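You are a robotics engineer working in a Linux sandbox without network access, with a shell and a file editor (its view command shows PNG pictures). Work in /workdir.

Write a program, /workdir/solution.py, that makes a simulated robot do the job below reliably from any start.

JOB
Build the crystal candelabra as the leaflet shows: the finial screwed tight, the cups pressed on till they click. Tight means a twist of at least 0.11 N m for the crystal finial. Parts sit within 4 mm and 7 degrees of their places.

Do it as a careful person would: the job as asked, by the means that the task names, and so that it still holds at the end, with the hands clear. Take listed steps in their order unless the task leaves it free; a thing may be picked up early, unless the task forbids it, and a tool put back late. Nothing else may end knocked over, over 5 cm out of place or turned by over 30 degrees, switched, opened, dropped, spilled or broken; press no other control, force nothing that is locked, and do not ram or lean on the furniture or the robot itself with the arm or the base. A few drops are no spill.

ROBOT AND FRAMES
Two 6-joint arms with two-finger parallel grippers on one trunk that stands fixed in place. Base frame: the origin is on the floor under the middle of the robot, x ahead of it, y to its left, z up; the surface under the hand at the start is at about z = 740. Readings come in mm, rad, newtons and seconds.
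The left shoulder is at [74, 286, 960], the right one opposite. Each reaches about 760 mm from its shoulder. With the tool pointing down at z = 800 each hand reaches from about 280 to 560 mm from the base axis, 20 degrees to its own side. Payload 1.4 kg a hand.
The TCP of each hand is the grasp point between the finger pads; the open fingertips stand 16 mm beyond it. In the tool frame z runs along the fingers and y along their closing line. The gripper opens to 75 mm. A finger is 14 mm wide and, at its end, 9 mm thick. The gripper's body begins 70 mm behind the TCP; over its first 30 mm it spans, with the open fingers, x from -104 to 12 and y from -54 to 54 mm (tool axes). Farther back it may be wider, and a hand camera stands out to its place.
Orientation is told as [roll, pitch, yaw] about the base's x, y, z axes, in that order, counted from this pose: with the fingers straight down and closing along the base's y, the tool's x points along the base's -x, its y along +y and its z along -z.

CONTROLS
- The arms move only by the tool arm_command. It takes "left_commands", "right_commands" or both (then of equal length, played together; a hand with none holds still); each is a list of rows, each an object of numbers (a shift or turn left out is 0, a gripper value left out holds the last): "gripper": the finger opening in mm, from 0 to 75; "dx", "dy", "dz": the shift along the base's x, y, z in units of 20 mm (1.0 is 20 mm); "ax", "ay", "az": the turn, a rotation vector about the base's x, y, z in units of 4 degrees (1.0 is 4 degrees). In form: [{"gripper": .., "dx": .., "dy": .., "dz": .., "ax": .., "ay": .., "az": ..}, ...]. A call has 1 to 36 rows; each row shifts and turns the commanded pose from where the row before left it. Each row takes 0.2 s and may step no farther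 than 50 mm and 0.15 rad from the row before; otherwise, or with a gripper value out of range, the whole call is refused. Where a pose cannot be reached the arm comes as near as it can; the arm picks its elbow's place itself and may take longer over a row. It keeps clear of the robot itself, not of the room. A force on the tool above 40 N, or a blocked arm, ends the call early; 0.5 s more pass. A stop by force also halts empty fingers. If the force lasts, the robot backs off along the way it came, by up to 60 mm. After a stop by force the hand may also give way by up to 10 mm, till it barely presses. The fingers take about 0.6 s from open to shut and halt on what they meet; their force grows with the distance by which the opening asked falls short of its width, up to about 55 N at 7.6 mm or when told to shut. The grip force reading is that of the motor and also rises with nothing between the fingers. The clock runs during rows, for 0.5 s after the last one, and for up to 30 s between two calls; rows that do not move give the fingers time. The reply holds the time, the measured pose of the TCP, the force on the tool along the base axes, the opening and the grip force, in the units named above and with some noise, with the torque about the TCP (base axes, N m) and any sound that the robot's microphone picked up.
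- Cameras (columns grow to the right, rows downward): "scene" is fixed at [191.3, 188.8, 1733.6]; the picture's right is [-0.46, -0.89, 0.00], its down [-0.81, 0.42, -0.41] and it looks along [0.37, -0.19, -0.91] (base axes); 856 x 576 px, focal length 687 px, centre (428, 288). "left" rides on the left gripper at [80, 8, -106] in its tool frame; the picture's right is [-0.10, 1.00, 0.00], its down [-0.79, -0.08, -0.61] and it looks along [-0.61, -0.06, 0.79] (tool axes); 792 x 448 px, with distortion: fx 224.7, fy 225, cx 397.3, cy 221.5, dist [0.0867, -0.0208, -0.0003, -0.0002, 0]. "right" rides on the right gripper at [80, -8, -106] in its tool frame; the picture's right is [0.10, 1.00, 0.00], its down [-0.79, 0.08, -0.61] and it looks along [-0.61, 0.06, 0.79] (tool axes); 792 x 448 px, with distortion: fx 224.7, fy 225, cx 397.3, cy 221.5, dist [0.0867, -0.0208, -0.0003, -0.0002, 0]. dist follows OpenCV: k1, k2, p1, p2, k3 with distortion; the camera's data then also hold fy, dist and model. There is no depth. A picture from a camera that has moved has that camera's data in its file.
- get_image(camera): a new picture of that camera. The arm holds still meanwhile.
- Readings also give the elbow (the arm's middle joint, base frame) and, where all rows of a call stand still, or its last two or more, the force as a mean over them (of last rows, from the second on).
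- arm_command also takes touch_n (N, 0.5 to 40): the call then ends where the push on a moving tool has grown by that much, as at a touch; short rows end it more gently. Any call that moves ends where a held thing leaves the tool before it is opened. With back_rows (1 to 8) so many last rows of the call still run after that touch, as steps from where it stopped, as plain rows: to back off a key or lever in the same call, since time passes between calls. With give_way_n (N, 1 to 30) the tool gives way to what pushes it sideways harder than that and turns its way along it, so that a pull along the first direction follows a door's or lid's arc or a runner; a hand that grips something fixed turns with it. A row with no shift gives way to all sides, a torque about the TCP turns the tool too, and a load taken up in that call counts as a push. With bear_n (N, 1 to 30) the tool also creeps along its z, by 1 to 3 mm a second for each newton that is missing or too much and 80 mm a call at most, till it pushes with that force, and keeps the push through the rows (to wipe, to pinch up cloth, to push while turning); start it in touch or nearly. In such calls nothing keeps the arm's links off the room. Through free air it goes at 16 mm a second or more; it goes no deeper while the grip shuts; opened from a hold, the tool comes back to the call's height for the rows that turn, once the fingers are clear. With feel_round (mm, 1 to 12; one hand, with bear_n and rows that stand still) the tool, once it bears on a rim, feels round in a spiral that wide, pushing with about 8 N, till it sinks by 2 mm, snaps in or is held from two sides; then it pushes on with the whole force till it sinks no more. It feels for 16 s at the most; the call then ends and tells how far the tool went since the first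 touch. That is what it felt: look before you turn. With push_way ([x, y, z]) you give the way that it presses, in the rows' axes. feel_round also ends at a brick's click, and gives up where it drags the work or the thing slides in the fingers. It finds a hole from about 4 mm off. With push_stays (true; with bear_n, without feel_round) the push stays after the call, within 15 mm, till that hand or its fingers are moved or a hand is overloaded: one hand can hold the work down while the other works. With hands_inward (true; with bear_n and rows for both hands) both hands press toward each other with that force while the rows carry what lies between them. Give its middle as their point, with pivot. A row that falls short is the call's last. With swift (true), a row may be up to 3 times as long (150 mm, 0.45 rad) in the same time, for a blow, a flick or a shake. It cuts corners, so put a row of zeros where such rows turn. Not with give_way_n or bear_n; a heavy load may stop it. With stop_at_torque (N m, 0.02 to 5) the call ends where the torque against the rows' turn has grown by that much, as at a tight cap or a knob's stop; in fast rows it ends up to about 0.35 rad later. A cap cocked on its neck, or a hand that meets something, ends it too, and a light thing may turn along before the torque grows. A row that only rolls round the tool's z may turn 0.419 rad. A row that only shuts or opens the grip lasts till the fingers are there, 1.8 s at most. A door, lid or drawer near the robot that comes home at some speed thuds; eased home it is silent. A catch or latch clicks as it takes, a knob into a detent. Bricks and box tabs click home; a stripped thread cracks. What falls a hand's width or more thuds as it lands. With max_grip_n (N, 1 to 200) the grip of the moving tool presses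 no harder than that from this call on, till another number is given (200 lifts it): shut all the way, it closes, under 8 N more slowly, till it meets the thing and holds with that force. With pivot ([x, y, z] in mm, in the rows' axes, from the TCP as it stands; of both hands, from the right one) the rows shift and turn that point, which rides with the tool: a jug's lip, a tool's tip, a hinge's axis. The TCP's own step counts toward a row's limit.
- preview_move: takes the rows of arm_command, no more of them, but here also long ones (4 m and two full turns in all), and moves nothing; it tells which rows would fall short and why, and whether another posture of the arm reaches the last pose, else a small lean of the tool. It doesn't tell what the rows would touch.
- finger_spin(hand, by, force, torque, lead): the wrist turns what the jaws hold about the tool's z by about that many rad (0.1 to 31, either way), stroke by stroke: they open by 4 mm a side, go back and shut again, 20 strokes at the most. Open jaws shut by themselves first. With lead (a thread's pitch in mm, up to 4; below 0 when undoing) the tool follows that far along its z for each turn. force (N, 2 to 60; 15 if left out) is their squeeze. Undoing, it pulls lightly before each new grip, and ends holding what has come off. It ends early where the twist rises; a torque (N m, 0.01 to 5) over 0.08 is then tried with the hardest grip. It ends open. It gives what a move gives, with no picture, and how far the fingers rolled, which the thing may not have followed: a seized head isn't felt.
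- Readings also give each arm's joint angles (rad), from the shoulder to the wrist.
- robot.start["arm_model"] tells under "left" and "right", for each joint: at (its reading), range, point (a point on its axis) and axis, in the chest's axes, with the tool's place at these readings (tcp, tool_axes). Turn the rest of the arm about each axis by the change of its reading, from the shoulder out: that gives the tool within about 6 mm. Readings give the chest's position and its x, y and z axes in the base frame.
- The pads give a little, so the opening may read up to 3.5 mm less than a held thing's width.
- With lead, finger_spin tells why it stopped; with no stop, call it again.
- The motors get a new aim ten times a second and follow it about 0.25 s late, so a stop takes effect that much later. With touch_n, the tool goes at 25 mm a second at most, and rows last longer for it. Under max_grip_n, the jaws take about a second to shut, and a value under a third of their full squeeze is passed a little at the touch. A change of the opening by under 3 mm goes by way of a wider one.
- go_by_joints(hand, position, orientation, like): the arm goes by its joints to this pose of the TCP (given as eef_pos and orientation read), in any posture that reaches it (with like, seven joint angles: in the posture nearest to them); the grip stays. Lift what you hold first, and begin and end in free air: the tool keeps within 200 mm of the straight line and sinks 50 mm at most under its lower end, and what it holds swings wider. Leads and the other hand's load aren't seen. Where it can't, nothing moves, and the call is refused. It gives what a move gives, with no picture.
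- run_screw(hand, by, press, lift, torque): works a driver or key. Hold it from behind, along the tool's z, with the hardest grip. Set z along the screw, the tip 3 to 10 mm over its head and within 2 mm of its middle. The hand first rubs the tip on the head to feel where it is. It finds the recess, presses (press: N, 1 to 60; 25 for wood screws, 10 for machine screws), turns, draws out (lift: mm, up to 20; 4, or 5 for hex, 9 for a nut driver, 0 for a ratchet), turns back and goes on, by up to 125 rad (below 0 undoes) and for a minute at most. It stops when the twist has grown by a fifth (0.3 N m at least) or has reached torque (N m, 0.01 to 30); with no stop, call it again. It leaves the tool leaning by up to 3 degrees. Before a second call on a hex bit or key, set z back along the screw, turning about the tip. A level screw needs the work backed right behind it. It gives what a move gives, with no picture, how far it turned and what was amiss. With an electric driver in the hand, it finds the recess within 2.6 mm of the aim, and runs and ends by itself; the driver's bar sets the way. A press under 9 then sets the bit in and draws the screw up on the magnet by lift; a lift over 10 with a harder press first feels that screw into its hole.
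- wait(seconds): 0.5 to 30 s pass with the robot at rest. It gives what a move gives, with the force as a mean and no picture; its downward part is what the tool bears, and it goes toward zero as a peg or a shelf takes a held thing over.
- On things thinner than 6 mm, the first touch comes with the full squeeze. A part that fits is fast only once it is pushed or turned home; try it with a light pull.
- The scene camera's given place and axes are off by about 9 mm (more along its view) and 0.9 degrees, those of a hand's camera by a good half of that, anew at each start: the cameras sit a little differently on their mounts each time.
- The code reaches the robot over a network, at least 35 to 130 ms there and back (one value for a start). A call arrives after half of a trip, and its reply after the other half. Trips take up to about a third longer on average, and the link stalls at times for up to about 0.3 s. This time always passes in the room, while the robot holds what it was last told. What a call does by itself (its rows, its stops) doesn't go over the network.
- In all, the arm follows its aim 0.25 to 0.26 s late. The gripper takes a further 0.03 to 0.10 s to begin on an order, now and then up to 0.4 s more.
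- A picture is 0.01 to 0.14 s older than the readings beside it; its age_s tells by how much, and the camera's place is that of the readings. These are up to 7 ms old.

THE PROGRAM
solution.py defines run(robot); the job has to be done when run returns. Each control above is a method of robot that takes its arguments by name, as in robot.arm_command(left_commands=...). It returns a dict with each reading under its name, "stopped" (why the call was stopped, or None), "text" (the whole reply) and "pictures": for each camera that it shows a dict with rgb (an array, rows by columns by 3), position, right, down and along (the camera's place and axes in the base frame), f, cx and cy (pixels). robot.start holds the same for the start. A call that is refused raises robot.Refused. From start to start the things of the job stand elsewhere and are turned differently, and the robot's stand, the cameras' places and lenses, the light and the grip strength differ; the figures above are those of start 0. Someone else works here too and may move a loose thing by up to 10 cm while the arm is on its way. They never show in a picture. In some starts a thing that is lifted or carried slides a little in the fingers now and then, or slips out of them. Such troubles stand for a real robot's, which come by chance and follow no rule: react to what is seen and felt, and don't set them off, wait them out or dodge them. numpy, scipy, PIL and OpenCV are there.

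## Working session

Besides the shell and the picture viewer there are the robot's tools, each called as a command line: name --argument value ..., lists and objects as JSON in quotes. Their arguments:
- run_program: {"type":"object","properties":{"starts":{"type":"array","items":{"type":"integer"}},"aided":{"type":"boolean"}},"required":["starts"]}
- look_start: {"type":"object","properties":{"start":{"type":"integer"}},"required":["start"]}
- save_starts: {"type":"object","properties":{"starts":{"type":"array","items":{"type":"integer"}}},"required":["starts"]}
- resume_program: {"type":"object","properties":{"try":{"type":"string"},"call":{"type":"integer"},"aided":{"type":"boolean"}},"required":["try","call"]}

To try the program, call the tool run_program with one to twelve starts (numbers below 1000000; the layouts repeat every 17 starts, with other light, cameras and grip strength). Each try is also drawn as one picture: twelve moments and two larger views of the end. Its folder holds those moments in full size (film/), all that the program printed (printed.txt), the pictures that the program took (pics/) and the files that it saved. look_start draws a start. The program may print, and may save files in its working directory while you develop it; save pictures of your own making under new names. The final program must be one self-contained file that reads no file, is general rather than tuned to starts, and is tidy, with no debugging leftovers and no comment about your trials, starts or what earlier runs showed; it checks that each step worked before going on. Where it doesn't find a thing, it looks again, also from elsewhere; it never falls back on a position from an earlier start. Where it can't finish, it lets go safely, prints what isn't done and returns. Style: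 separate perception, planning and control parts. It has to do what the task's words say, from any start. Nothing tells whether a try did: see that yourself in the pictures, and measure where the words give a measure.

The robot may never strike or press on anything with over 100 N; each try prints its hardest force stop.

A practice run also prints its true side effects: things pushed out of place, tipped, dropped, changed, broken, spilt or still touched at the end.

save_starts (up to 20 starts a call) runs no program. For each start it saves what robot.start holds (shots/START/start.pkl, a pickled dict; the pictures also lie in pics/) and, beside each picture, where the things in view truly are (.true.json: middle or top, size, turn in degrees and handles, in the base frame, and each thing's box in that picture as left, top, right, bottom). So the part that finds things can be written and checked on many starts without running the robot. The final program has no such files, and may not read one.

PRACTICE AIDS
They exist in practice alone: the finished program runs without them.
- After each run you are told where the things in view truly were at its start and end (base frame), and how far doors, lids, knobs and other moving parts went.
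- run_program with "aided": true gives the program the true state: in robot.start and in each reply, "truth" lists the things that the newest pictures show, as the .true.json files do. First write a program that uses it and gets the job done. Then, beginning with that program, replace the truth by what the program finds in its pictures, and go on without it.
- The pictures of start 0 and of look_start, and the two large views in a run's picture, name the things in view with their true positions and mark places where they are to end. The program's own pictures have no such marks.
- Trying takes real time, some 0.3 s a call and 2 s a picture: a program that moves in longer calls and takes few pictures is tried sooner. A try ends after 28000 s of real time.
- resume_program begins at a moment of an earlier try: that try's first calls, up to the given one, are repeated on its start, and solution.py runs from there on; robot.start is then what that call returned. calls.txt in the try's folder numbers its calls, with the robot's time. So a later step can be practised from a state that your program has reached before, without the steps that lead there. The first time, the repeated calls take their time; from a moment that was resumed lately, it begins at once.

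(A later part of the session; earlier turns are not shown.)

```bash
cd /workdir; cat src/10_geometry.py src/20_kit.py
```

```text
"""Builds the crystal candelabra: ball, spacer, barrel, crown, finial, drops, cups, candles.

Perception fits the outlines of the kit's shapes to the pictures of the two hand cameras.
That locates the cameras, the parts and whatever a hand holds in one common frame.
Planning picks the hand poses, and control moves the arms there and feels the parts home.
Lengths are in mm, angles in rad unless a name says otherwise, forces in N.
"""
import cv2
import numpy as np
from scipy.optimize import least_squares
from scipy.spatial import ConvexHull
from scipy.spatial.transform import Rotation

# ======================================================================== geometry

UP = np.array([0.0, 0.0, 1.0])
FINGERS_DOWN = np.diag([-1.0, 1.0, -1.0])
DEG = np.pi / 180


def unit(v):
    v = np.asarray(v, float)
    return v / np.maximum(np.linalg.norm(v, axis=-1, keepdims=True), 1e-12)


def turn(rotvec):
    return cv2.Rodrigues(np.asarray(rotvec, float))[0]


def rotvec_of(rotation):
    return cv2.Rodrigues(np.ascontiguousarray(rotation))[0].ravel()


def pose(position=(0, 0, 0), rotation=None):
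    result = np.eye(4)
    result[:3, 3] = position
    if rotation is not None:
        result[:3, :3] = rotation
    return result


def upright(x, y, z, yaw=0.0):
    return pose((x, y, z), turn(UP * yaw))


def inverse(frame):
    return pose(-frame[:3, 3] @ frame[:3, :3], frame[:3, :3].T)


def place(frame, points):
    return np.asarray(points, float) @ frame[:3, :3].T + frame[:3, 3]


def unplace(frame, points):
    return (np.asarray(points, float) - frame[:3, 3]) @ frame[:3, :3]


def shifted(frame, shift):
    return pose(frame[:3, 3] + shift, frame[:3, :3])


def turned(frame, rotvec, about=None):
    about = frame[:3, 3] if about is None else about
    rotation = turn(rotvec)
    return pose(about + rotation @ (frame[:3, 3] - about), rotation @ frame[:3, :3])


def difference(a, b):
    """Shift and rotation vector that take pose b to pose a."""
    return np.r_[a[:3, 3] - b[:3, 3], rotvec_of(a[:3, :3] @ b[:3, :3].T)]


def stepped(frame, step):
    return shifted(turned(frame, step[3:]), step[:3])


def swing(a, b):
    """The shortest rotation vector from direction a to direction b."""
    axis = np.cross(unit(a), unit(b))
    if np.linalg.norm(axis) < 1e-9 and np.dot(a, b) < 0:
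        return np.pi * unit(np.cross(a, (0.6, 0.48, 0.64)))
    return unit(axis) * np.arctan2(np.linalg.norm(axis), unit(a) @ unit(b))


def yaw_of(frame):
    return np.arctan2(frame[1, 0], frame[0, 0])


def lean_of(frame):
    return np.arccos(np.clip(frame[2, 2], -1, 1))


def wrapped(angle, period=2 * np.pi):
    return (angle + period / 2) % period - period / 2


def heading(angle):
    return np.array([np.cos(angle), np.sin(angle), 0.0])


def spread(start, end, spacing):
    """Fractions along a line at about that spacing, and the points there."""
    count = int(np.clip(np.linalg.norm(end - start) / spacing, 1, 120))
    share = (np.arange(count) + 0.5) / count
    return start + share[:, None] * (end - start)


class Lathe:
    """A solid of revolution. Its profile (radius, height) runs from below round the outside."""

    def __init__(self, profile, colour=None, slack=0.15, creases=(), at=(0, 0, 0), axis=UP,
                 hollow=False):
        self.profile = np.array(profile, float)
        self.colour, self.slack, self.hollow = colour, slack, hollow
        self.crease = np.isin(np.arange(1, len(profile) - 1), creases)
        self.frame = pose(at, turn(swing(UP, axis)))
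        self.run = np.diff(self.profile, axis=0)
        self.normal = unit(self.run[:, ::-1] * (1, -1))
        low, high = self.profile[:, 1].min(), self.profile[:, 1].max()
        self.centre = place(self.frame, (0, 0, (low + high) / 2))
        self.radius = np.hypot(self.profile[:, 0].max(), (high - low) / 2)

    def outline(self, eye, spacing):
        """Points of the visible edges, their tangents, and outward directions (0 at creases)."""
        eye = unplace(self.frame, eye)
        r, z = self.profile.T
        count = int(np.clip(2 * np.pi * r.max() / spacing, 8, 140))
        angle = (np.arange(count) + 0.5) * 2 * np.pi / count
        radial = np.c_[np.cos(angle), np.sin(angle), np.zeros(count)]
        nr, nz = self.normal.T
        level = nr * r[:-1] - nz * (eye[2] - z[:-1])
        facing = nr[:, None] * (radial @ eye) > level[:, None]
        convex = self.run[:-1, 0] * self.run[1:, 1] > self.run[:-1, 1] * self.run[1:, 0]
        rim = (facing[:-1] != facing[1:]) & convex[:, None]
        crease = facing[:-1] & facing[1:] & self.crease[:, None]
        thinned = np.arange(count) % np.maximum(1, r.max() // np.maximum(r[1:-1], 1))[:, None] == 0
        i, k = np.nonzero((rim | crease) & thinned)
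        mean = self.normal[i] + self.normal[i + 1]
        points = [radial[k] * r[i + 1, None] + UP * z[i + 1, None]]
        tangents = [np.cross(UP, radial[k])]
        outward = [(radial[k] * mean[:, :1] + UP * mean[:, 1:]) * rim[i, k, None]]
        away, bearing = np.hypot(eye[0], eye[1]), np.arctan2(eye[1], eye[0])
        for i in np.nonzero((np.abs(level) < nr * away) & (self.run[:, 1] > 0.6 * spacing))[0]:
            for side in (-1, 1):
                out = heading(bearing + side * np.arccos(level[i] / (nr[i] * away)))
                start, end = out * r[i] + UP * z[i], out * r[i + 1] + UP * z[i + 1]
                points.append(spread(start, end, spacing))
                tangents.append(np.tile(unit(end - start), (len(points[-1]), 1)))
                outward.append(np.tile(out, (len(points[-1]), 1)))
        rotation = self.frame[:3, :3].T
        return (place(self.frame, np.vstack(points)), np.vstack(tangents) @ rotation,
                np.vstack(outward) @ rotation)

    def hides(self, eye, points, grow):
        """Which sight lines from the eye to the points pass through the solid."""
        eye = unplace(self.frame, eye)
        ray = unplace(self.frame, points) - eye
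        wall = self.run[:, 1] > 0.3
        r, z = self.profile[:-1][wall].T[:, :, None]
        dr, dz = self.run[wall].T[:, :, None]
        rise = np.where(np.abs(ray[:, 2]) < 1e-6, 1e-6, ray[:, 2])
        inset = min(grow, 0) * np.minimum(dz, 1) / 2
        a, b = (z - inset - eye[2]) / rise, (z + dz + inset - eye[2]) / rise
        first, last = np.maximum(np.minimum(a, b), 0), np.minimum(np.maximum(a, b), 1)
        slope = dr / dz
        r0 = r + slope * (eye[2] - z) + grow * np.hypot(1, slope)
        r1 = slope * rise
        square = ray[:, 0] ** 2 + ray[:, 1] ** 2 - r1 ** 2
        linear = ray[:, :2] @ eye[:2] - r0 * r1
        nearest = np.clip(-linear / np.maximum(square, 1e-9), first, last)
        inside = np.zeros(first.shape, bool)
        for t in (first, last, nearest):
            inside |= (np.hypot(eye[0] + t * ray[:, 0], eye[1] + t * ray[:, 1]) < r0 + t * r1)
        return (inside & (first < last)).any(axis=0)

    def skin(self, count=10):
        """Points spread over the surface."""
        ring = np.array([heading(2 * np.pi * k / count) for k in range(count)])
        steps = np.vstack([self.profile] + [spread(a, b, 8.0) for a, b in
                                            zip(self.profile, self.profile[1:])])
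        ring = ring[:1] * 0 if self.profile[:, 0].max() < 3.5 else ring
        points = steps[:, None, :1] * ring + steps[:, None, 1:] * UP
        return place(self.frame, points.reshape(-1, 3))


class Hull:
    """A convex solid. Edges lists the pairs of corners to look for; all rims if left out."""

    hollow = False

    def __init__(self, corners, colour=None, slack=0.15, edges=None):
        self.corners = np.array(corners, float)
        self.colour, self.slack = colour, slack
        hull = ConvexHull(self.corners)
        self.planes = hull.equations
        self.edges = [(*np.delete(face, k), i, j)
                      for i, face in enumerate(hull.simplices)
                      for k, j in enumerate(hull.neighbors[i])
                      if i < j and self.planes[i, :3] @ self.planes[j, :3] < 0.9999]
        self.lines = {tuple(sorted(np.delete(face, k))) for face in hull.simplices for k in range(3)}
        if edges is not None:
            wanted = [set(edge) for edge in edges]
            self.edges = [edge for edge in self.edges if set(edge[:2]) in wanted]
        self.centre = self.corners.mean(axis=0)
        self.radius = np.linalg.norm(self.corners - self.centre, axis=1).max()

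    def outline(self, eye, spacing):
        facing = self.planes @ np.r_[eye, 1] > 0
        points, tangents, outward = ([np.zeros((0, 3))] for _ in range(3))
        for a, b, i, j in self.edges:
            if facing[i] != facing[j]:
                start, end = self.corners[a], self.corners[b]
                points.append(spread(start, end, spacing))
                tangents.append(np.tile(unit(end - start), (len(points[-1]), 1)))
                mean = self.planes[i, :3] + self.planes[j, :3]
                outward.append(np.tile(mean, (len(points[-1]), 1)))
        return np.vstack(points), np.vstack(tangents), np.vstack(outward)

    def hides(self, eye, points, grow):
        gap = (self.planes @ np.r_[eye, 1] - grow)[:, None]
        closing = self.planes[:, :3] @ (eye - points).T
        t = gap / np.where(np.abs(closing) < 1e-9, 1e-9, closing)
        entry = np.where(closing >= 0, t, 0).max(axis=0)
        return np.maximum(entry, 0) < np.minimum(np.where(closing < 0, t, 1).min(axis=0), 1)

    def skin(self):
        lines = [spread(self.corners[a], self.corners[b], 14.0) for a, b in self.lines]
        return np.vstack([self.corners] + lines)

    def distance(self, points):
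        """A lower bound of the points' distance from the solid, negative inside it."""
        return (points @ self.planes[:, :3].T + self.planes[:, 3]).max(axis=1)


class Wire:
    """A run of edges through the points, which hides nothing. Outward points off the thing."""

    hollow = True

    def __init__(self, points, outward, colour=None, slack=0.1):
        self.points, self.outward = np.array(points, float), outward
        self.colour, self.slack = colour, slack
        self.centre = self.points.mean(axis=0)

    def outline(self, eye, spacing):
        runs = [(spread(a, b, spacing), unit(b - a)) for a, b in zip(self.points, self.points[1:])]
        points = np.vstack([points for points, _ in runs])
        tangents = np.vstack([np.tile(tangent, (len(points), 1)) for points, tangent in runs])
        return points, tangents, np.tile(self.outward, (len(points), 1))


def block(x, y, z, colour=None, slack=0.15, edges=None):
    return Hull([(a, b, c) for c in z for b in y for a in x], colour, slack, edges)


def prism(radius, low, high):
    return Hull([heading(k * np.pi / 6) * radius * 1.035 + UP * z for k in range(12)
                 for z in (low, high)])


def tube(start, end, radius, colour=None, slack=0.3):
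    run = np.subtract(end, start)
    return Lathe([(radius, 0), (radius, np.linalg.norm(run))], colour, slack, at=start, axis=run)


class Body:
    """A rigid thing made of solids. Its pose is kept relative to the body that bears it."""

    def __init__(self, name, solids=(), world=None, parent=None, kind=None):
        self.name, self.solids, self.parent, self.kind = name, list(solids), parent, kind
        self.doubt = np.zeros(6)
        self.world = np.eye(4) if world is None else world

    @property
    def world(self):
        return self.local if self.parent is None else self.parent.world @ self.local

    @world.setter
    def world(self, frame):
        self.local = frame if self.parent is None else inverse(self.parent.world) @ frame

    @property
    def position(self):
        return self.world[:3, 3]

    def rest_on(self, parent, local=None):
        world = self.world
        self.parent = parent
        self.world = world if local is None else parent.world @ local

    def lineage(self):
        return [self] + (self.parent.lineage() if self.parent else [])


# ========================================================== the kit and the grippers


class Kind:
    """A kind of part: its shape, standing on the origin, and how a hand holds it.

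    The fingers close on its axis at grip_height, grip_depth beyond the TCP. Its width there is
    width. In the kit it stands shelf above the mat and sunk deep in the rack.
    """

    def __init__(self, name, solids, count=1, width=0.0, grip_height=0.0, grip_depth=4.0,
                 squeeze=20.0, shelf=0.0, sunk=0.0, yaw_period=None):
        self.name, self.solids, self.count, self.width = name, solids, count, width
        self.grip_height, self.grip_depth, self.squeeze = grip_height, grip_depth, squeeze
        self.shelf, self.sunk, self.yaw_period = shelf, sunk, yaw_period
        self.skin = np.vstack([solid.skin() for solid in solids])
        self.radius = np.linalg.norm(self.skin[:, :2], axis=1).max()
        self.height = self.skin[:, 2].max()
        self.envelope = prism(self.radius, 0, self.height)

    def body(self, world):
        return Body(self.name, self.solids, world, kind=self)


PAN_RADIUS, PAN_HEIGHT, PIN_HEIGHT = 85.0, 26.4, 32.7
RING_RADIUS, RING_HEIGHT = 62.0, 31.0
COLLAR_HEIGHT, ROD_HEIGHT = 34.5, 180.0
MAT_SIZE = np.array([295.7, 696.0])
TABLE_HEIGHT = 745.0


def crown_solids():
    solids = [Lathe([(0, 0), (12.6, 0), (12.6, 43.5), (0, 43.5)], 'gold')]
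    arm = [(10, 16), (37.8, 4.6), (58.8, 4.1), (77.9, 8.9), (87.7, 22.7)]
    branch = [(10, 11.9), (29.9, 16.3), (51.5, 28.2)]
    for quarter in range(4):
        out, between = heading(quarter * np.pi / 2), heading((quarter + 0.5) * np.pi / 2)
        solids += [
            Lathe([(0, 24.9), (17.4, 24.9), (17.4, PAN_HEIGHT), (0, PAN_HEIGHT)], 'gold',
                  at=out * PAN_RADIUS),
            Lathe([(2.8, PAN_HEIGHT), (2.8, PIN_HEIGHT), (0, PIN_HEIGHT)], slack=0.3,
                  at=out * PAN_RADIUS),
            Lathe([(0, 25.1), (10.2, 25.1), (10.2, RING_HEIGHT), (0, RING_HEIGHT)], 'gold',
                  at=between * RING_RADIUS)]
        for way, line, radius in ((out, arm, 3.4), (between, branch, 2.2)):
            points = [way * r + UP * z for r, z in line]
            solids += [tube(a, b, radius, 'gold') for a, b in zip(points, points[1:])]
    return solids


MAT_CORNERS = np.array([(1, -1, 0), (1, 1, 0), (-1, 1, 0), (-1, -1, 0)]) * np.r_[MAT_SIZE / 2, 0]
MAT = [Wire([a, b], unit(a + b), 'felt', 0.2) for a, b in zip(MAT_CORNERS, np.roll(MAT_CORNERS, 1, 0))]
RACK = Kind('rack', [
    block((-15.8, 15.8), (-106, 106), (60.1, 69.9), 'wood'),
    block((-15.8, 96.3), (-106, 106), (0, 8.3), 'wood'),
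    block((-15.8, 15.8), (-106, -96.8), (8.3, 60.1), 'wood'),
    block((-15.8, 15.8), (96.8, 106), (8.3, 60.1), 'wood'),
    block((52.8, 96.3), (-106, 106), (8.3, 31.5), 'wood')], yaw_period=2 * np.pi)
FOOT = Kind('foot', [
    Lathe([(0, 0), (60, 0), (60, 13.7), (56.5, 16.2), (52.7, 18.5), (16.9, 24.9),
           (11.7, COLLAR_HEIGHT), (0, COLLAR_HEIGHT)], 'gold'),
    Lathe([(2.9, COLLAR_HEIGHT), (2.9, 168), (2.7, 168), (2.7, 178), (1.6, ROD_HEIGHT),
           (0, ROD_HEIGHT)])])
BALL = Kind('crystal ball bead', [
    Lathe([(0, 0), (10.7, 0), (19.6, 10.3), (19.6, 23.7), (10.7, 34), (0, 34)], 'pale', 0.5)],
    width=39, grip_height=17)
SPACER = Kind('rhinestone spacer', [
    Lathe([(0, 0), (14.1, 0), (14.1, 13), (5, 13), (0, 13)], 'pale', 0.3, creases=(2, 3))],
    width=28.5, grip_height=10, grip_depth=11)
BARREL = Kind('pink barrel bead', [
    Lathe([(0, 0), (9.7, 0), (14.1, 12.4), (14.1, 31.6), (9.7, 44), (0, 44)], 'pink', 0.3)],
    width=28, grip_height=22)
CROWN = Kind('crown', crown_solids(), width=25, grip_height=37, grip_depth=7, squeeze=40,
             yaw_period=np.pi / 2)
FINIAL = Kind('crystal finial', [
    Lathe([(0, 0), (10.7, 0), (8.8, 16.8)], 'gold'),
    Lathe([(8.8, 16.8), (14.6, 20), (14.6, 32), (8.4, 39), (0, 39)], 'pale', 0.6)],
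    width=29.5, grip_height=26)
DROP = Kind('pink crystal drop', [
    Lathe([(0, 0), (4.5, 17.2), (3.2, 58.1)], 'pink', 0.3),
    Lathe([(0, 58.1), (9.1, 58.1), (9.1, 69.5), (4.5, 74), (0, 74)], 'pale', 0.3)],
    count=4, width=18, grip_height=68, grip_depth=11, shelf=12, sunk=58)
CUP = Kind('candle cup', [
    Lathe([(0, 0), (10.8, 0), (14.5, 11.3), (14.5, 32), (12.1, 32), (0, 32)], 'pale', 0.25,
          creases=(3, 4))], count=4, width=29, grip_height=21, squeeze=45)
CANDLE = Kind('white taper candle', [
    Lathe([(0, 0), (10.6, 0), (10.6, 101.9), (4.8, 110), (0, 110)], 'pale')],
    count=4, width=21, grip_height=58, shelf=8, sunk=24)
BEADS = (BALL, SPACER, BARREL)

FULL_OPENING = 75.0


class Gripper(Body):
    """A hand with its fingers and its camera. Its frame is the tool frame."""

    def __init__(self, side, world, camera_world):
        super().__init__(side, [block((-104, 14), (-54, 54), (-100, -62), slack=None),
                                block((-80, -8), (-36, 36), (-290, -100), slack=None),
                                block((-8, 58), (-16, 16), (-130, -110), slack=None)], world)
        self.camera = Body('camera', [block((-22, 22), (-16, 16), (-32, 3), slack=None)],
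                           camera_world, self)
        self.fingers = [Body('finger', self._finger(sign), parent=self) for sign in (1, -1)]
        self.rail = Body('rail', [Wire([(2.1, y if side == 'right' else -y, -71.2) for y in (2, 20)],
                                       UP, 'dark')], world, self)
        self.open_to(FULL_OPENING)

    @staticmethod
    def _finger(sign):
        mirror = np.array([1, sign, 1])
        corners = [(x, y, z) for x, thick, z in ((7, 7, 16), (-8, 7, 14), (7, 25, -50), (7, 25, -70),
                                                 (-82, 25, -70)) for y in (0, thick)]
        edges = (([(5.5, 3, 14.8), (5.8, 7.4, -11), (6.4, 22.2, -48.1)], (0, 1, 0)),
                 ([(-7, -0.1, 13.2), (-17.3, -0.1, 2), (-36.2, 1.1, -19.4)], (0, -1, 0)),
                 ([(5.6, 0.2, 15.8), (5.6, 2.6, 15.8)], (0, 0, 1)))
        return [Hull(corners * mirror, slack=None)] + [
            Wire(points * mirror, outward * mirror, 'dark') for points, outward in edges]

    def open_to(self, width):
        for finger, sign in zip(self.fingers, (1, -1)):
            finger.local = pose((0, sign * width / 2, 0))

    @property
    def pieces(self):
        return [self, self.camera] + self.fingers

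    def shells(self, width):
        """The hand's hulls, each with its pose in the tool frame. The camera's comes first."""
        return ([(self.camera.local, self.camera.solids[0])]
                + [(np.eye(4), hull) for hull in self.solids]
                + [(pose((0, sign * width / 2, 0)), finger.solids[0])
                   for finger, sign in zip(self.fingers, (1, -1))])

    def skin(self, width):
        return np.vstack([place(frame, hull.skin()) for frame, hull in self.shells(width)])
```

```bash
cd /workdir; cat src/30_fit.py src/35_find.py
```

```text
# ====================================================================== perception


# How much it counts against an edge that the same colour goes on beyond it.
SAME_COLOUR = {'dark': 0.97, 'pale': 0.3}


def step_up(value, low, high):
    return np.clip((value - low) / (high - low), 0, 1)


class View:
    """One picture, with the body that stands for its camera and those that cover part of it."""

    def __init__(self, picture, camera):
        self.camera, self.covers = camera, []
        self.rgb = picture['rgb'].astype(np.float32)
        self.size = np.array(self.rgb.shape[1::-1])
        self.focal = np.array([picture['f'], picture.get('fy', picture['f'])])
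        self.middle = np.array([picture['cx'], picture['cy']]) - 0.5
        self.lens = np.array(picture.get('dist', np.zeros(5)), float)
        self.colours = self._classify()

    def _classify(self):
        """For each of the kit's colours, how well each pixel matches it, from 0 to 1."""
        smooth = cv2.GaussianBlur(self.rgb, (0, 0), 0.6) + 3
        red, green, blue = np.moveaxis(np.log(smooth), 2, 0)
        warm, purple, light = red - blue, (red + blue) / 2 - green, smooth.max(axis=2)
        pale = (light < 245) & (np.abs(purple) < 0.12) & (warm < 0.4) & (warm > -0.15)
        pale &= light >= np.percentile(light[pale], 75) if pale.any() else False
        white = np.median(light[pale]) if pale.any() else 180.0
        if pale.any():
            warm = warm - np.clip(np.median(warm[pale]), 0.05, 0.3)
            purple = purple - np.clip(np.median(purple[pale]), -0.08, 0.03)
        glare = step_up(light, 235, 250)
        black = step_up(light / white, 0.2, 0.13)
        felt = step_up(purple, 0.1, 0.2) * step_up(warm, 0.3, 0.15) * step_up(warm, -0.6, -0.45)
        dim = step_up(light / white, 0.55, 0.4) * step_up(np.abs(warm), 0.4, 0.25) * (1 - felt)
        return {
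            'felt': felt,
            'gold': np.maximum(step_up(warm, 0.45, 0.7) * step_up(purple, 0.08, 0.0), 0.4 * glare),
            'wood': step_up(warm, 0.25, 0.45) * step_up(purple, 0.12, 0.04),
            'pink': step_up(purple, 0.2, 0.32) * step_up(warm, 0.15, 0.3),
            'dark': np.maximum(dim, black),
            'pale': step_up(purple, 0.22, 0.12) * step_up(warm, 0.5, 0.3),
        }

    def project(self, points):
        """Pixels of world points; far outside the picture for points beyond the lens's field."""
        local = unplace(self.camera.world, points)
        depth = np.maximum(local[..., 2], 1e-3)
        x, y = local[..., 0] / depth, local[..., 1] / depth
        square = x * x + y * y
        k1, k2, p1, p2 = self.lens[:4]
        gain = 1 + square * (k1 + k2 * square)
        pixels = np.stack([x * gain + 2 * p1 * x * y + p2 * (square + 2 * x * x),
                           y * gain + 2 * p2 * x * y + p1 * (square + 2 * y * y)], -1)
        return np.where(square[..., None] < 3.3, pixels * self.focal + self.middle, -1e4)

    def pixel_rates(self, points):
        """How the pixels change with the points: an array of 2 x 3 matrices."""
        base = self.project(points)
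        return np.stack([self.project(points + 0.01 * axis) - base for axis in np.eye(3)], -1) * 100

    def rays(self, pixels):
        matrix = np.array([[self.focal[0], 0, self.middle[0]], [0, self.focal[1], self.middle[1]],
                           [0, 0, 1]])
        flat = cv2.undistortPointsIter(np.array(pixels, float).reshape(-1, 1, 2), matrix, self.lens,
                                       None, None, (cv2.TERM_CRITERIA_COUNT, 20, 0))[:, 0]
        return np.c_[flat, np.ones(len(flat))] @ self.camera.world[:3, :3].T

    def on_level(self, pixels, height):
        rays = self.rays(pixels)
        eye = self.camera.position
        return eye + rays * ((height - eye[2]) / np.minimum(rays[:, 2], -1e-3))[:, None]

    def shows(self, pixels, border=3):
        return ((pixels > border) & (pixels < self.size - 1 - border)).all(axis=-1)

    def read(self, image, pixels):
        """The image's values at the pixels, an array of rows by columns by 2."""
        pixels = pixels.astype(np.float32)
        return cv2.remap(image, pixels[..., 0], pixels[..., 1], cv2.INTER_LINEAR,
                         borderMode=cv2.BORDER_REPLICATE)

    def hidden(self, points, bodies, owners=None):
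        bodies = [None if body is self.camera else body for body in [*bodies, *self.covers]]
        return behind(self.camera.position, points, bodies, owners)


def behind(viewpoint, points, bodies, owners=None):
    """Which of the points lie behind one of the bodies. Owners tells whose point each is."""
    hidden = np.zeros(len(points), bool)
    distance = np.linalg.norm(points - viewpoint, axis=1)
    for index, body in enumerate(bodies):
        if body is None:
            continue
        frame = body.world
        eye, local = unplace(frame, viewpoint), unplace(frame, points)
        rays = (local - eye) / distance[:, None]
        own = owners == index if owners is not None else np.zeros(len(points), bool)
        for solid in body.solids:
            if solid.hollow:
                continue
            offset = solid.centre - eye
            along = np.clip(rays @ offset, 0, distance)
            near = offset @ offset - 2 * along * (rays @ offset) + along ** 2
            near = (near < (solid.radius + 3) ** 2) & ~hidden
            for chosen, grow in ((near & own, -0.3), (near & ~own, 1.2)):
                if chosen.any():
                    ends = local[chosen] - rays[chosen] * (1.0 if grow < 0 else 6.0)
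                    hidden[chosen] = solid.hides(eye, ends, grow)
    return hidden


class Outline:
    """The edges that a view should show of the bodies, as points with normals in the picture."""

    def __init__(self, view, bodies, others=(), spacing=3.5, clear=False):
        self.view, self.bodies = view, list(bodies)
        rows, self.solids = [np.zeros((0, 11))], []
        for index, body in enumerate(self.bodies):
            frame = body.world
            eye = unplace(frame, view.camera.position)
            for solid in body.solids:
                if solid.slack is None:
                    continue
                away = max(np.linalg.norm(solid.centre - eye), 60)
                parts = solid.outline(eye, spacing * away / view.focal[0])
                labels = np.tile((index, len(self.solids)), (len(parts[0]), 1))
                self.solids.append(solid)
                rows.append(np.c_[place(frame, parts[0]), parts[1] @ frame[:3, :3].T,
                                  parts[2] @ frame[:3, :3].T, labels])
        rows = np.vstack(rows)
        rows = rows[view.shows(view.project(rows[:, :3]))]
        if not clear:
            rows = rows[~view.hidden(rows[:, :3], self.bodies + list(others), rows[:, 9])]
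        self.points, self.owner, self.solid = rows[:, :3], *rows[:, 9:].T.astype(int)
        self.pixels, rates = view.project(self.points), view.pixel_rates(self.points)
        self.normal = unit(np.einsum('nij,nj->ni', rates, rows[:, 3:6])[:, ::-1] * (1, -1))
        self.rate = np.einsum('ni,nij->nj', self.normal, rates)
        side = np.einsum('nj,nj->n', self.rate, rows[:, 6:9])
        self.normal[side < 0] *= -1
        self.rate[side < 0] *= -1
        self.rim = side != 0
        slack = np.array([self.solids[k].slack for k in self.solid])
        self.noise = np.hypot(0.4, slack * np.linalg.norm(self.rate, axis=1))
        self.colour = np.array([self.solids[k].colour or '' for k in self.solid])
        self.frames = [body.world for body in self.bodies]

    def evidence(self, reach):
        """Offsets along the normals, and how much each looks like the edge that is sought."""
        offsets = np.arange(-reach - 1, reach + 1.01, 0.5)
        if not len(self.points):
            return offsets[2:-2], *np.zeros((2, 0, len(offsets) - 4))
        line = self.pixels[:, None] + offsets[:, None] * self.normal[:, None]
        beside = 1.3 * self.normal[:, None, ::-1] * (1, -1)
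        profile = sum(self.view.read(self.view.rgb, line + k * beside) for k in (-1, 0, 1)) / 3
        change = np.linalg.norm(profile[:, 3:] - profile[:, :-3], axis=2)
        contrast = (change[:, 1:] + change[:, :-1]) / 2
        level = 5 + 0.06 * profile[:, 2:-2].mean(axis=2)
        trust = contrast ** 2 / (contrast ** 2 + level ** 2)
        trust *= np.sqrt(contrast / (contrast.max(axis=1, keepdims=True) + 1e-6))
        line = line[:, 2:-2]
        for colour, match in self.view.colours.items():
            chosen = (self.colour == colour) & self.rim
            if chosen.any():
                depth = 1.8 * self.normal[chosen, None]
                inside = self.view.read(match, line[chosen] - depth)
                outside = self.view.read(match, line[chosen] + depth)
                trust[chosen] *= (0.1 + 0.9 * inside) * (1 - SAME_COLOUR.get(colour, 0.6) * outside * inside)
        return offsets[2:-2], contrast, trust * self.view.shows(line, 1)

    def search(self, reach, keep=4):
        """Finds the best few edges across each point."""
        offsets, contrast, trust = self.evidence(reach)
        before, here, after = contrast[:, :-2], contrast[:, 1:-1], contrast[:, 2:]
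        trust = trust[:, 1:-1] * ((here > before) & (here >= after))
        peak = offsets[1:-1] + 0.25 * (before - after) / np.minimum(before - 2 * here + after, -1e-6)
        best = np.argsort(-trust, axis=1)[:, :keep]
        self.found = np.clip(np.take_along_axis(peak, best, 1), -reach, reach)
        self.trust = np.take_along_axis(trust, best, 1)

    def misfit(self, blur):
        """With the bodies where they are now: the points, their pixel errors and their weights."""
        points = self.points.copy()
        for index, body in enumerate(self.bodies):
            chosen = self.owner == index
            points[chosen] = place(body.world @ inverse(self.frames[index]), points[chosen])
        moved = np.einsum('ni,ni->n', self.view.project(points) - self.pixels, self.normal)
        errors = self.found - moved[:, None]
        odds = self.trust * np.exp(-0.5 * errors ** 2 / (blur ** 2 + self.noise[:, None] ** 2))
        total = odds.sum(axis=1) + 1e-12
        return points, (odds * errors).sum(axis=1) / total, total / (total + 0.15)

    def jacobian(self, points, body):
        """How the points' pixels move across the edges with a step of the body."""
        sign = np.array([body in other.lineage() for other in self.bodies], float)[self.owner]
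        sign -= body in self.view.camera.lineage()
        return sign[:, None] * np.c_[self.rate, np.cross(points - body.position, self.rate)]

    def support(self, body):
        """The share of the body's expected edges that the picture bears out, and their number."""
        chosen = self.owner == self.bodies.index(body)
        weights = self.misfit(0.6)[2][chosen]
        return (weights.mean() if len(weights) else 0.0), len(weights)


def freedom(shift, lean_deg=0.0, yaw_deg=0.0, lift=None):
    """How far a body may be from where it is thought to be, as one standard deviation."""
    lift = shift if lift is None else lift
    return np.maximum([shift, shift, lift, lean_deg * DEG, lean_deg * DEG, yaw_deg * DEG], 1e-5)


def fit(views, bodies, loose, reaches=(7, 3), others=(), clear=False):
    """Moves the loose bodies until the outlines match the views. Returns the outlines.

    The others only hide things. With clear, nothing does.
    """
    start = {body: body.local for body in loose}
    prior = np.concatenate(list(loose.values())) ** -2.0
    for reach in reaches:
        outlines = [Outline(view, bodies, others, clear=clear) for view in views]
        for outline in outlines:
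            outline.search(reach)
        for blur in np.geomspace(reach / 2, max(reach / 8, 0.5), 6):
            drift = [difference(body.world, (body.parent.world if body.parent else np.eye(4))
                                @ start[body]) for body in loose]
            matrix, vector = np.diag(prior), -prior * np.concatenate(drift)
            for outline in outlines:
                points, errors, weights = outline.misfit(blur)
                jacobian = np.hstack([outline.jacobian(points, body) for body in loose])
                weighted = jacobian.T * weights / (3 * outline.noise ** 2 + blur ** 2)
                matrix += weighted @ jacobian
                vector += weighted @ errors
            steps = np.linalg.solve(matrix, vector).reshape(-1, 6)
            for body, step in sorted(zip(loose, steps), key=lambda pair: -len(pair[0].lineage())):
                body.world = stepped(body.world, step)
    for body, deviation in zip(loose, np.sqrt(np.diag(np.linalg.inv(matrix))).reshape(-1, 6)):
        body.doubt = deviation
    return outlines


def mean_support(outlines, body):
    """How well all the views together bear the body out, from 0 to 1."""
    shares, counts = np.array([outline.support(body) for outline in outlines]).T
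    return shares @ counts / (counts.sum() + 8)


def calibrate_mount(gripper, views):
    """Finds where the camera truly sits on the hand, from the outlines of the open fingers."""
    camera, marks = gripper.camera, gripper.fingers + [gripper.rail]
    stated, results = camera.local, []
    for x, z in ((0, 0), (-7, 0), (7, 0), (0, -9), (0, 9), (-7, 9), (7, 9), (-7, -9), (7, -9)):
        camera.local = shifted(stated, (x, 0, z))
        outlines = fit(views, marks, {camera: freedom(6, 0.4, 0.4)}, (40, 20, 10, 4), clear=True)
        results.append((min(mean_support(outlines, mark) for mark in marks), camera.local))
    camera.local = pose(max(results, key=lambda result: result[0])[1][:3, 3], stated[:3, :3])
    outlines = fit(views, marks, {camera: freedom(6, 0.4, 0.4)}, (5, 3), clear=True)
    return min(mean_support(outlines, finger) for finger in gripper.fingers)


def rough_mat(views, height):
    """The pose at which a mat of its size covers the most felt in the views, or None."""
    points = []
    for view in views:
        mask = cv2.morphologyEx(np.uint8(view.colours['felt'] > 0.6), cv2.MORPH_OPEN, np.ones((5, 5)))
        rows, columns = np.nonzero(mask[::3, ::3])
        if len(rows):
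            points.append(view.on_level(3 * np.c_[columns, rows], height)[:, :2])
    if sum(map(len, points)) < 300:
        return None
    points, cell, best = np.vstack(points), 8.0, (0, None)
    middle, bins = np.median(points, axis=0), np.arange(-75.5, 76) * cell
    for yaw in np.arange(-90, 90, 3) * DEG:
        axes = turn(UP * yaw)[:2, :2]
        felt = np.float32(np.histogram2d(*((points - middle) @ axes).T, bins)[0] > 0)
        cover = cv2.GaussianBlur(cv2.blur(felt, tuple(int(n) for n in MAT_SIZE[::-1] / cell)), (0, 0), 2)
        if cover.max() > best[0]:
            centre = (np.array(np.unravel_index(cover.argmax(), cover.shape)) - 75) * cell
            best = (cover.max(), upright(*middle + axes @ centre, height, yaw))
    return best[1]


def sweep(view, body, places, blind, tolerance):
    """For the body shifted to each place: how many of its rim's points the view bears out,
    and how many it should show."""
    found, expected = np.zeros((2, len(places)))
    home = body.world
    tiles = np.unique(np.round(places[:, :2] / 80), axis=0, return_inverse=True)[1].ravel()
    for tile in np.unique(tiles):
        chosen = np.nonzero(tiles == tile)[0]
        body.world = pose(places[chosen].mean(axis=0), home[:3, :3])
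        outline = Outline(view, [body], spacing=4, clear=len(body.solids) < 3)
        rim = np.nonzero(outline.rim & (outline.colour != ''))[0]
        rim = rim[::len(rim) // 70 + 1]
        if not len(rim):
            continue
        pixels = view.project(outline.points[rim] + (places[chosen] - body.position)[:, None])
        across = outline.normal[rim] * (1 + tolerance * np.linalg.norm(outline.rate[rim], axis=1))[:, None]
        inner, outer = view.read(view.rgb, pixels - across), view.read(view.rgb, pixels + across)
        contrast = ((inner - outer) ** 2).sum(axis=2)
        trust = contrast / (contrast + (8 + 0.1 * inner.mean(axis=2)) ** 2)
        for colour in set(outline.colour[rim]):
            mine = outline.colour[rim] == colour
            inside = view.read(view.colours[colour], (pixels - across)[:, mine])
            outside = view.read(view.colours[colour], (pixels + across)[:, mine])
            trust[:, mine] *= inside * (1 - 0.7 * outside)
        seen = view.shows(pixels) * (1 - view.read(blind, pixels))
        found[chosen], expected[chosen] = (trust * seen).sum(axis=1), seen.sum(axis=1)
    body.world = home
    return found, expected


def blind_spots(view, bodies):
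    """An image that is 1 where one of the bodies stands before the mat."""
    step = 4
    pixels = np.stack(np.meshgrid(*(np.arange(0, n, step) + 1.5 for n in view.size)), -1)
    ends = view.camera.position + 2000 * unit(view.rays(pixels))
    hidden = view.hidden(ends, bodies).reshape(pixels.shape[:2])
    return cv2.resize(np.float32(hidden), tuple(view.size))


def coverage(views, blinds, solids, rotation, places, count):
    """For the solids at each place, the share of some points in them that show their colour."""
    marks = [(point, solid.colour) for solid in solids if solid.colour
             for point in solid.centre + 0.6 * (solid.skin() - solid.centre)]
    marks = [marks[int(i)] for i in np.linspace(0, len(marks) - 1, count + 2)[1:-1]]
    if count == 1:
        marks = [(solids[0].centre, solids[0].colour)]
    found, expected = np.zeros((2, len(places)))
    for view, blind in zip(views, blinds):
        for point, colour in marks:
            pixels = view.project(places + rotation @ point)
            u, v = np.clip(pixels.round(), 0, view.size - 1).astype(int).T
            seen = view.shows(pixels) * (1 - blind[v, u])
            found += seen * view.colours[colour][v, u]
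            expected += seen
    return found / (expected + 0.25 * count)


def candidates(views, blinds, kind, floor, others, area):
    """Bodies of the kind, standing upright, that the views bear out, each with its score.

    They are sought within the area, a half length and width about the floor's origin.
    """
    step = float(np.clip(kind.radius / 15, 3, 7))
    x, y = np.meshgrid(*(np.arange(-half, half, step) for half in area))
    places = place(floor, np.c_[x.ravel(), y.ravel(), np.full(x.size, kind.shelf)])
    yaws = np.arange(0, kind.yaw_period, step / kind.radius) if kind.yaw_period else [0]
    rotations = [floor[:3, :3] @ turn(UP * yaw) for yaw in yaws]
    if kind.yaw_period:
        places = places[np.argsort(-coverage(views, blinds, kind.solids, np.eye(3), places, 1))[:700]]
    covered = np.array([coverage(views, blinds, kind.solids, rotation, places,
                                 24 if kind.yaw_period else 8) for rotation in rotations])
    least = np.sort(covered, axis=None)[-40] if kind.yaw_period else 0.22 if kind.sunk else 0.3
    guesses = []
    for rotation, likely in zip(rotations, covered >= least):
        if likely.any():
            body = kind.body(pose(rotation=rotation))
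            found, expected = np.sum([sweep(view, body, places[likely], blind, 0.55 * step)
                                      for view, blind in zip(views, blinds)], axis=0)
            scores = found / (expected + 12)
            guesses += [(scores[i], pose(places[likely][i], rotation)) for i in np.argsort(-scores)[:900]]
    results, tried = [], []
    for score, frame in sorted(guesses, key=lambda guess: -guess[0]):
        if len(results) >= 3 * kind.count + 4 or score < 0.12:
            break
        if all(np.linalg.norm(frame[:3, 3] - point) > np.clip(kind.radius, 14, 40) for point in tried):
            body = kind.body(frame)
            loose = {body: freedom(step, 0, 5 if kind.yaw_period else 0, lift=0)}
            outlines = fit(views, [body], loose, (6, 3), others)
            results.append(((score + mean_support(outlines, body)) / 2, body))
            tried += [frame[:3, 3], body.position]
    return results
```

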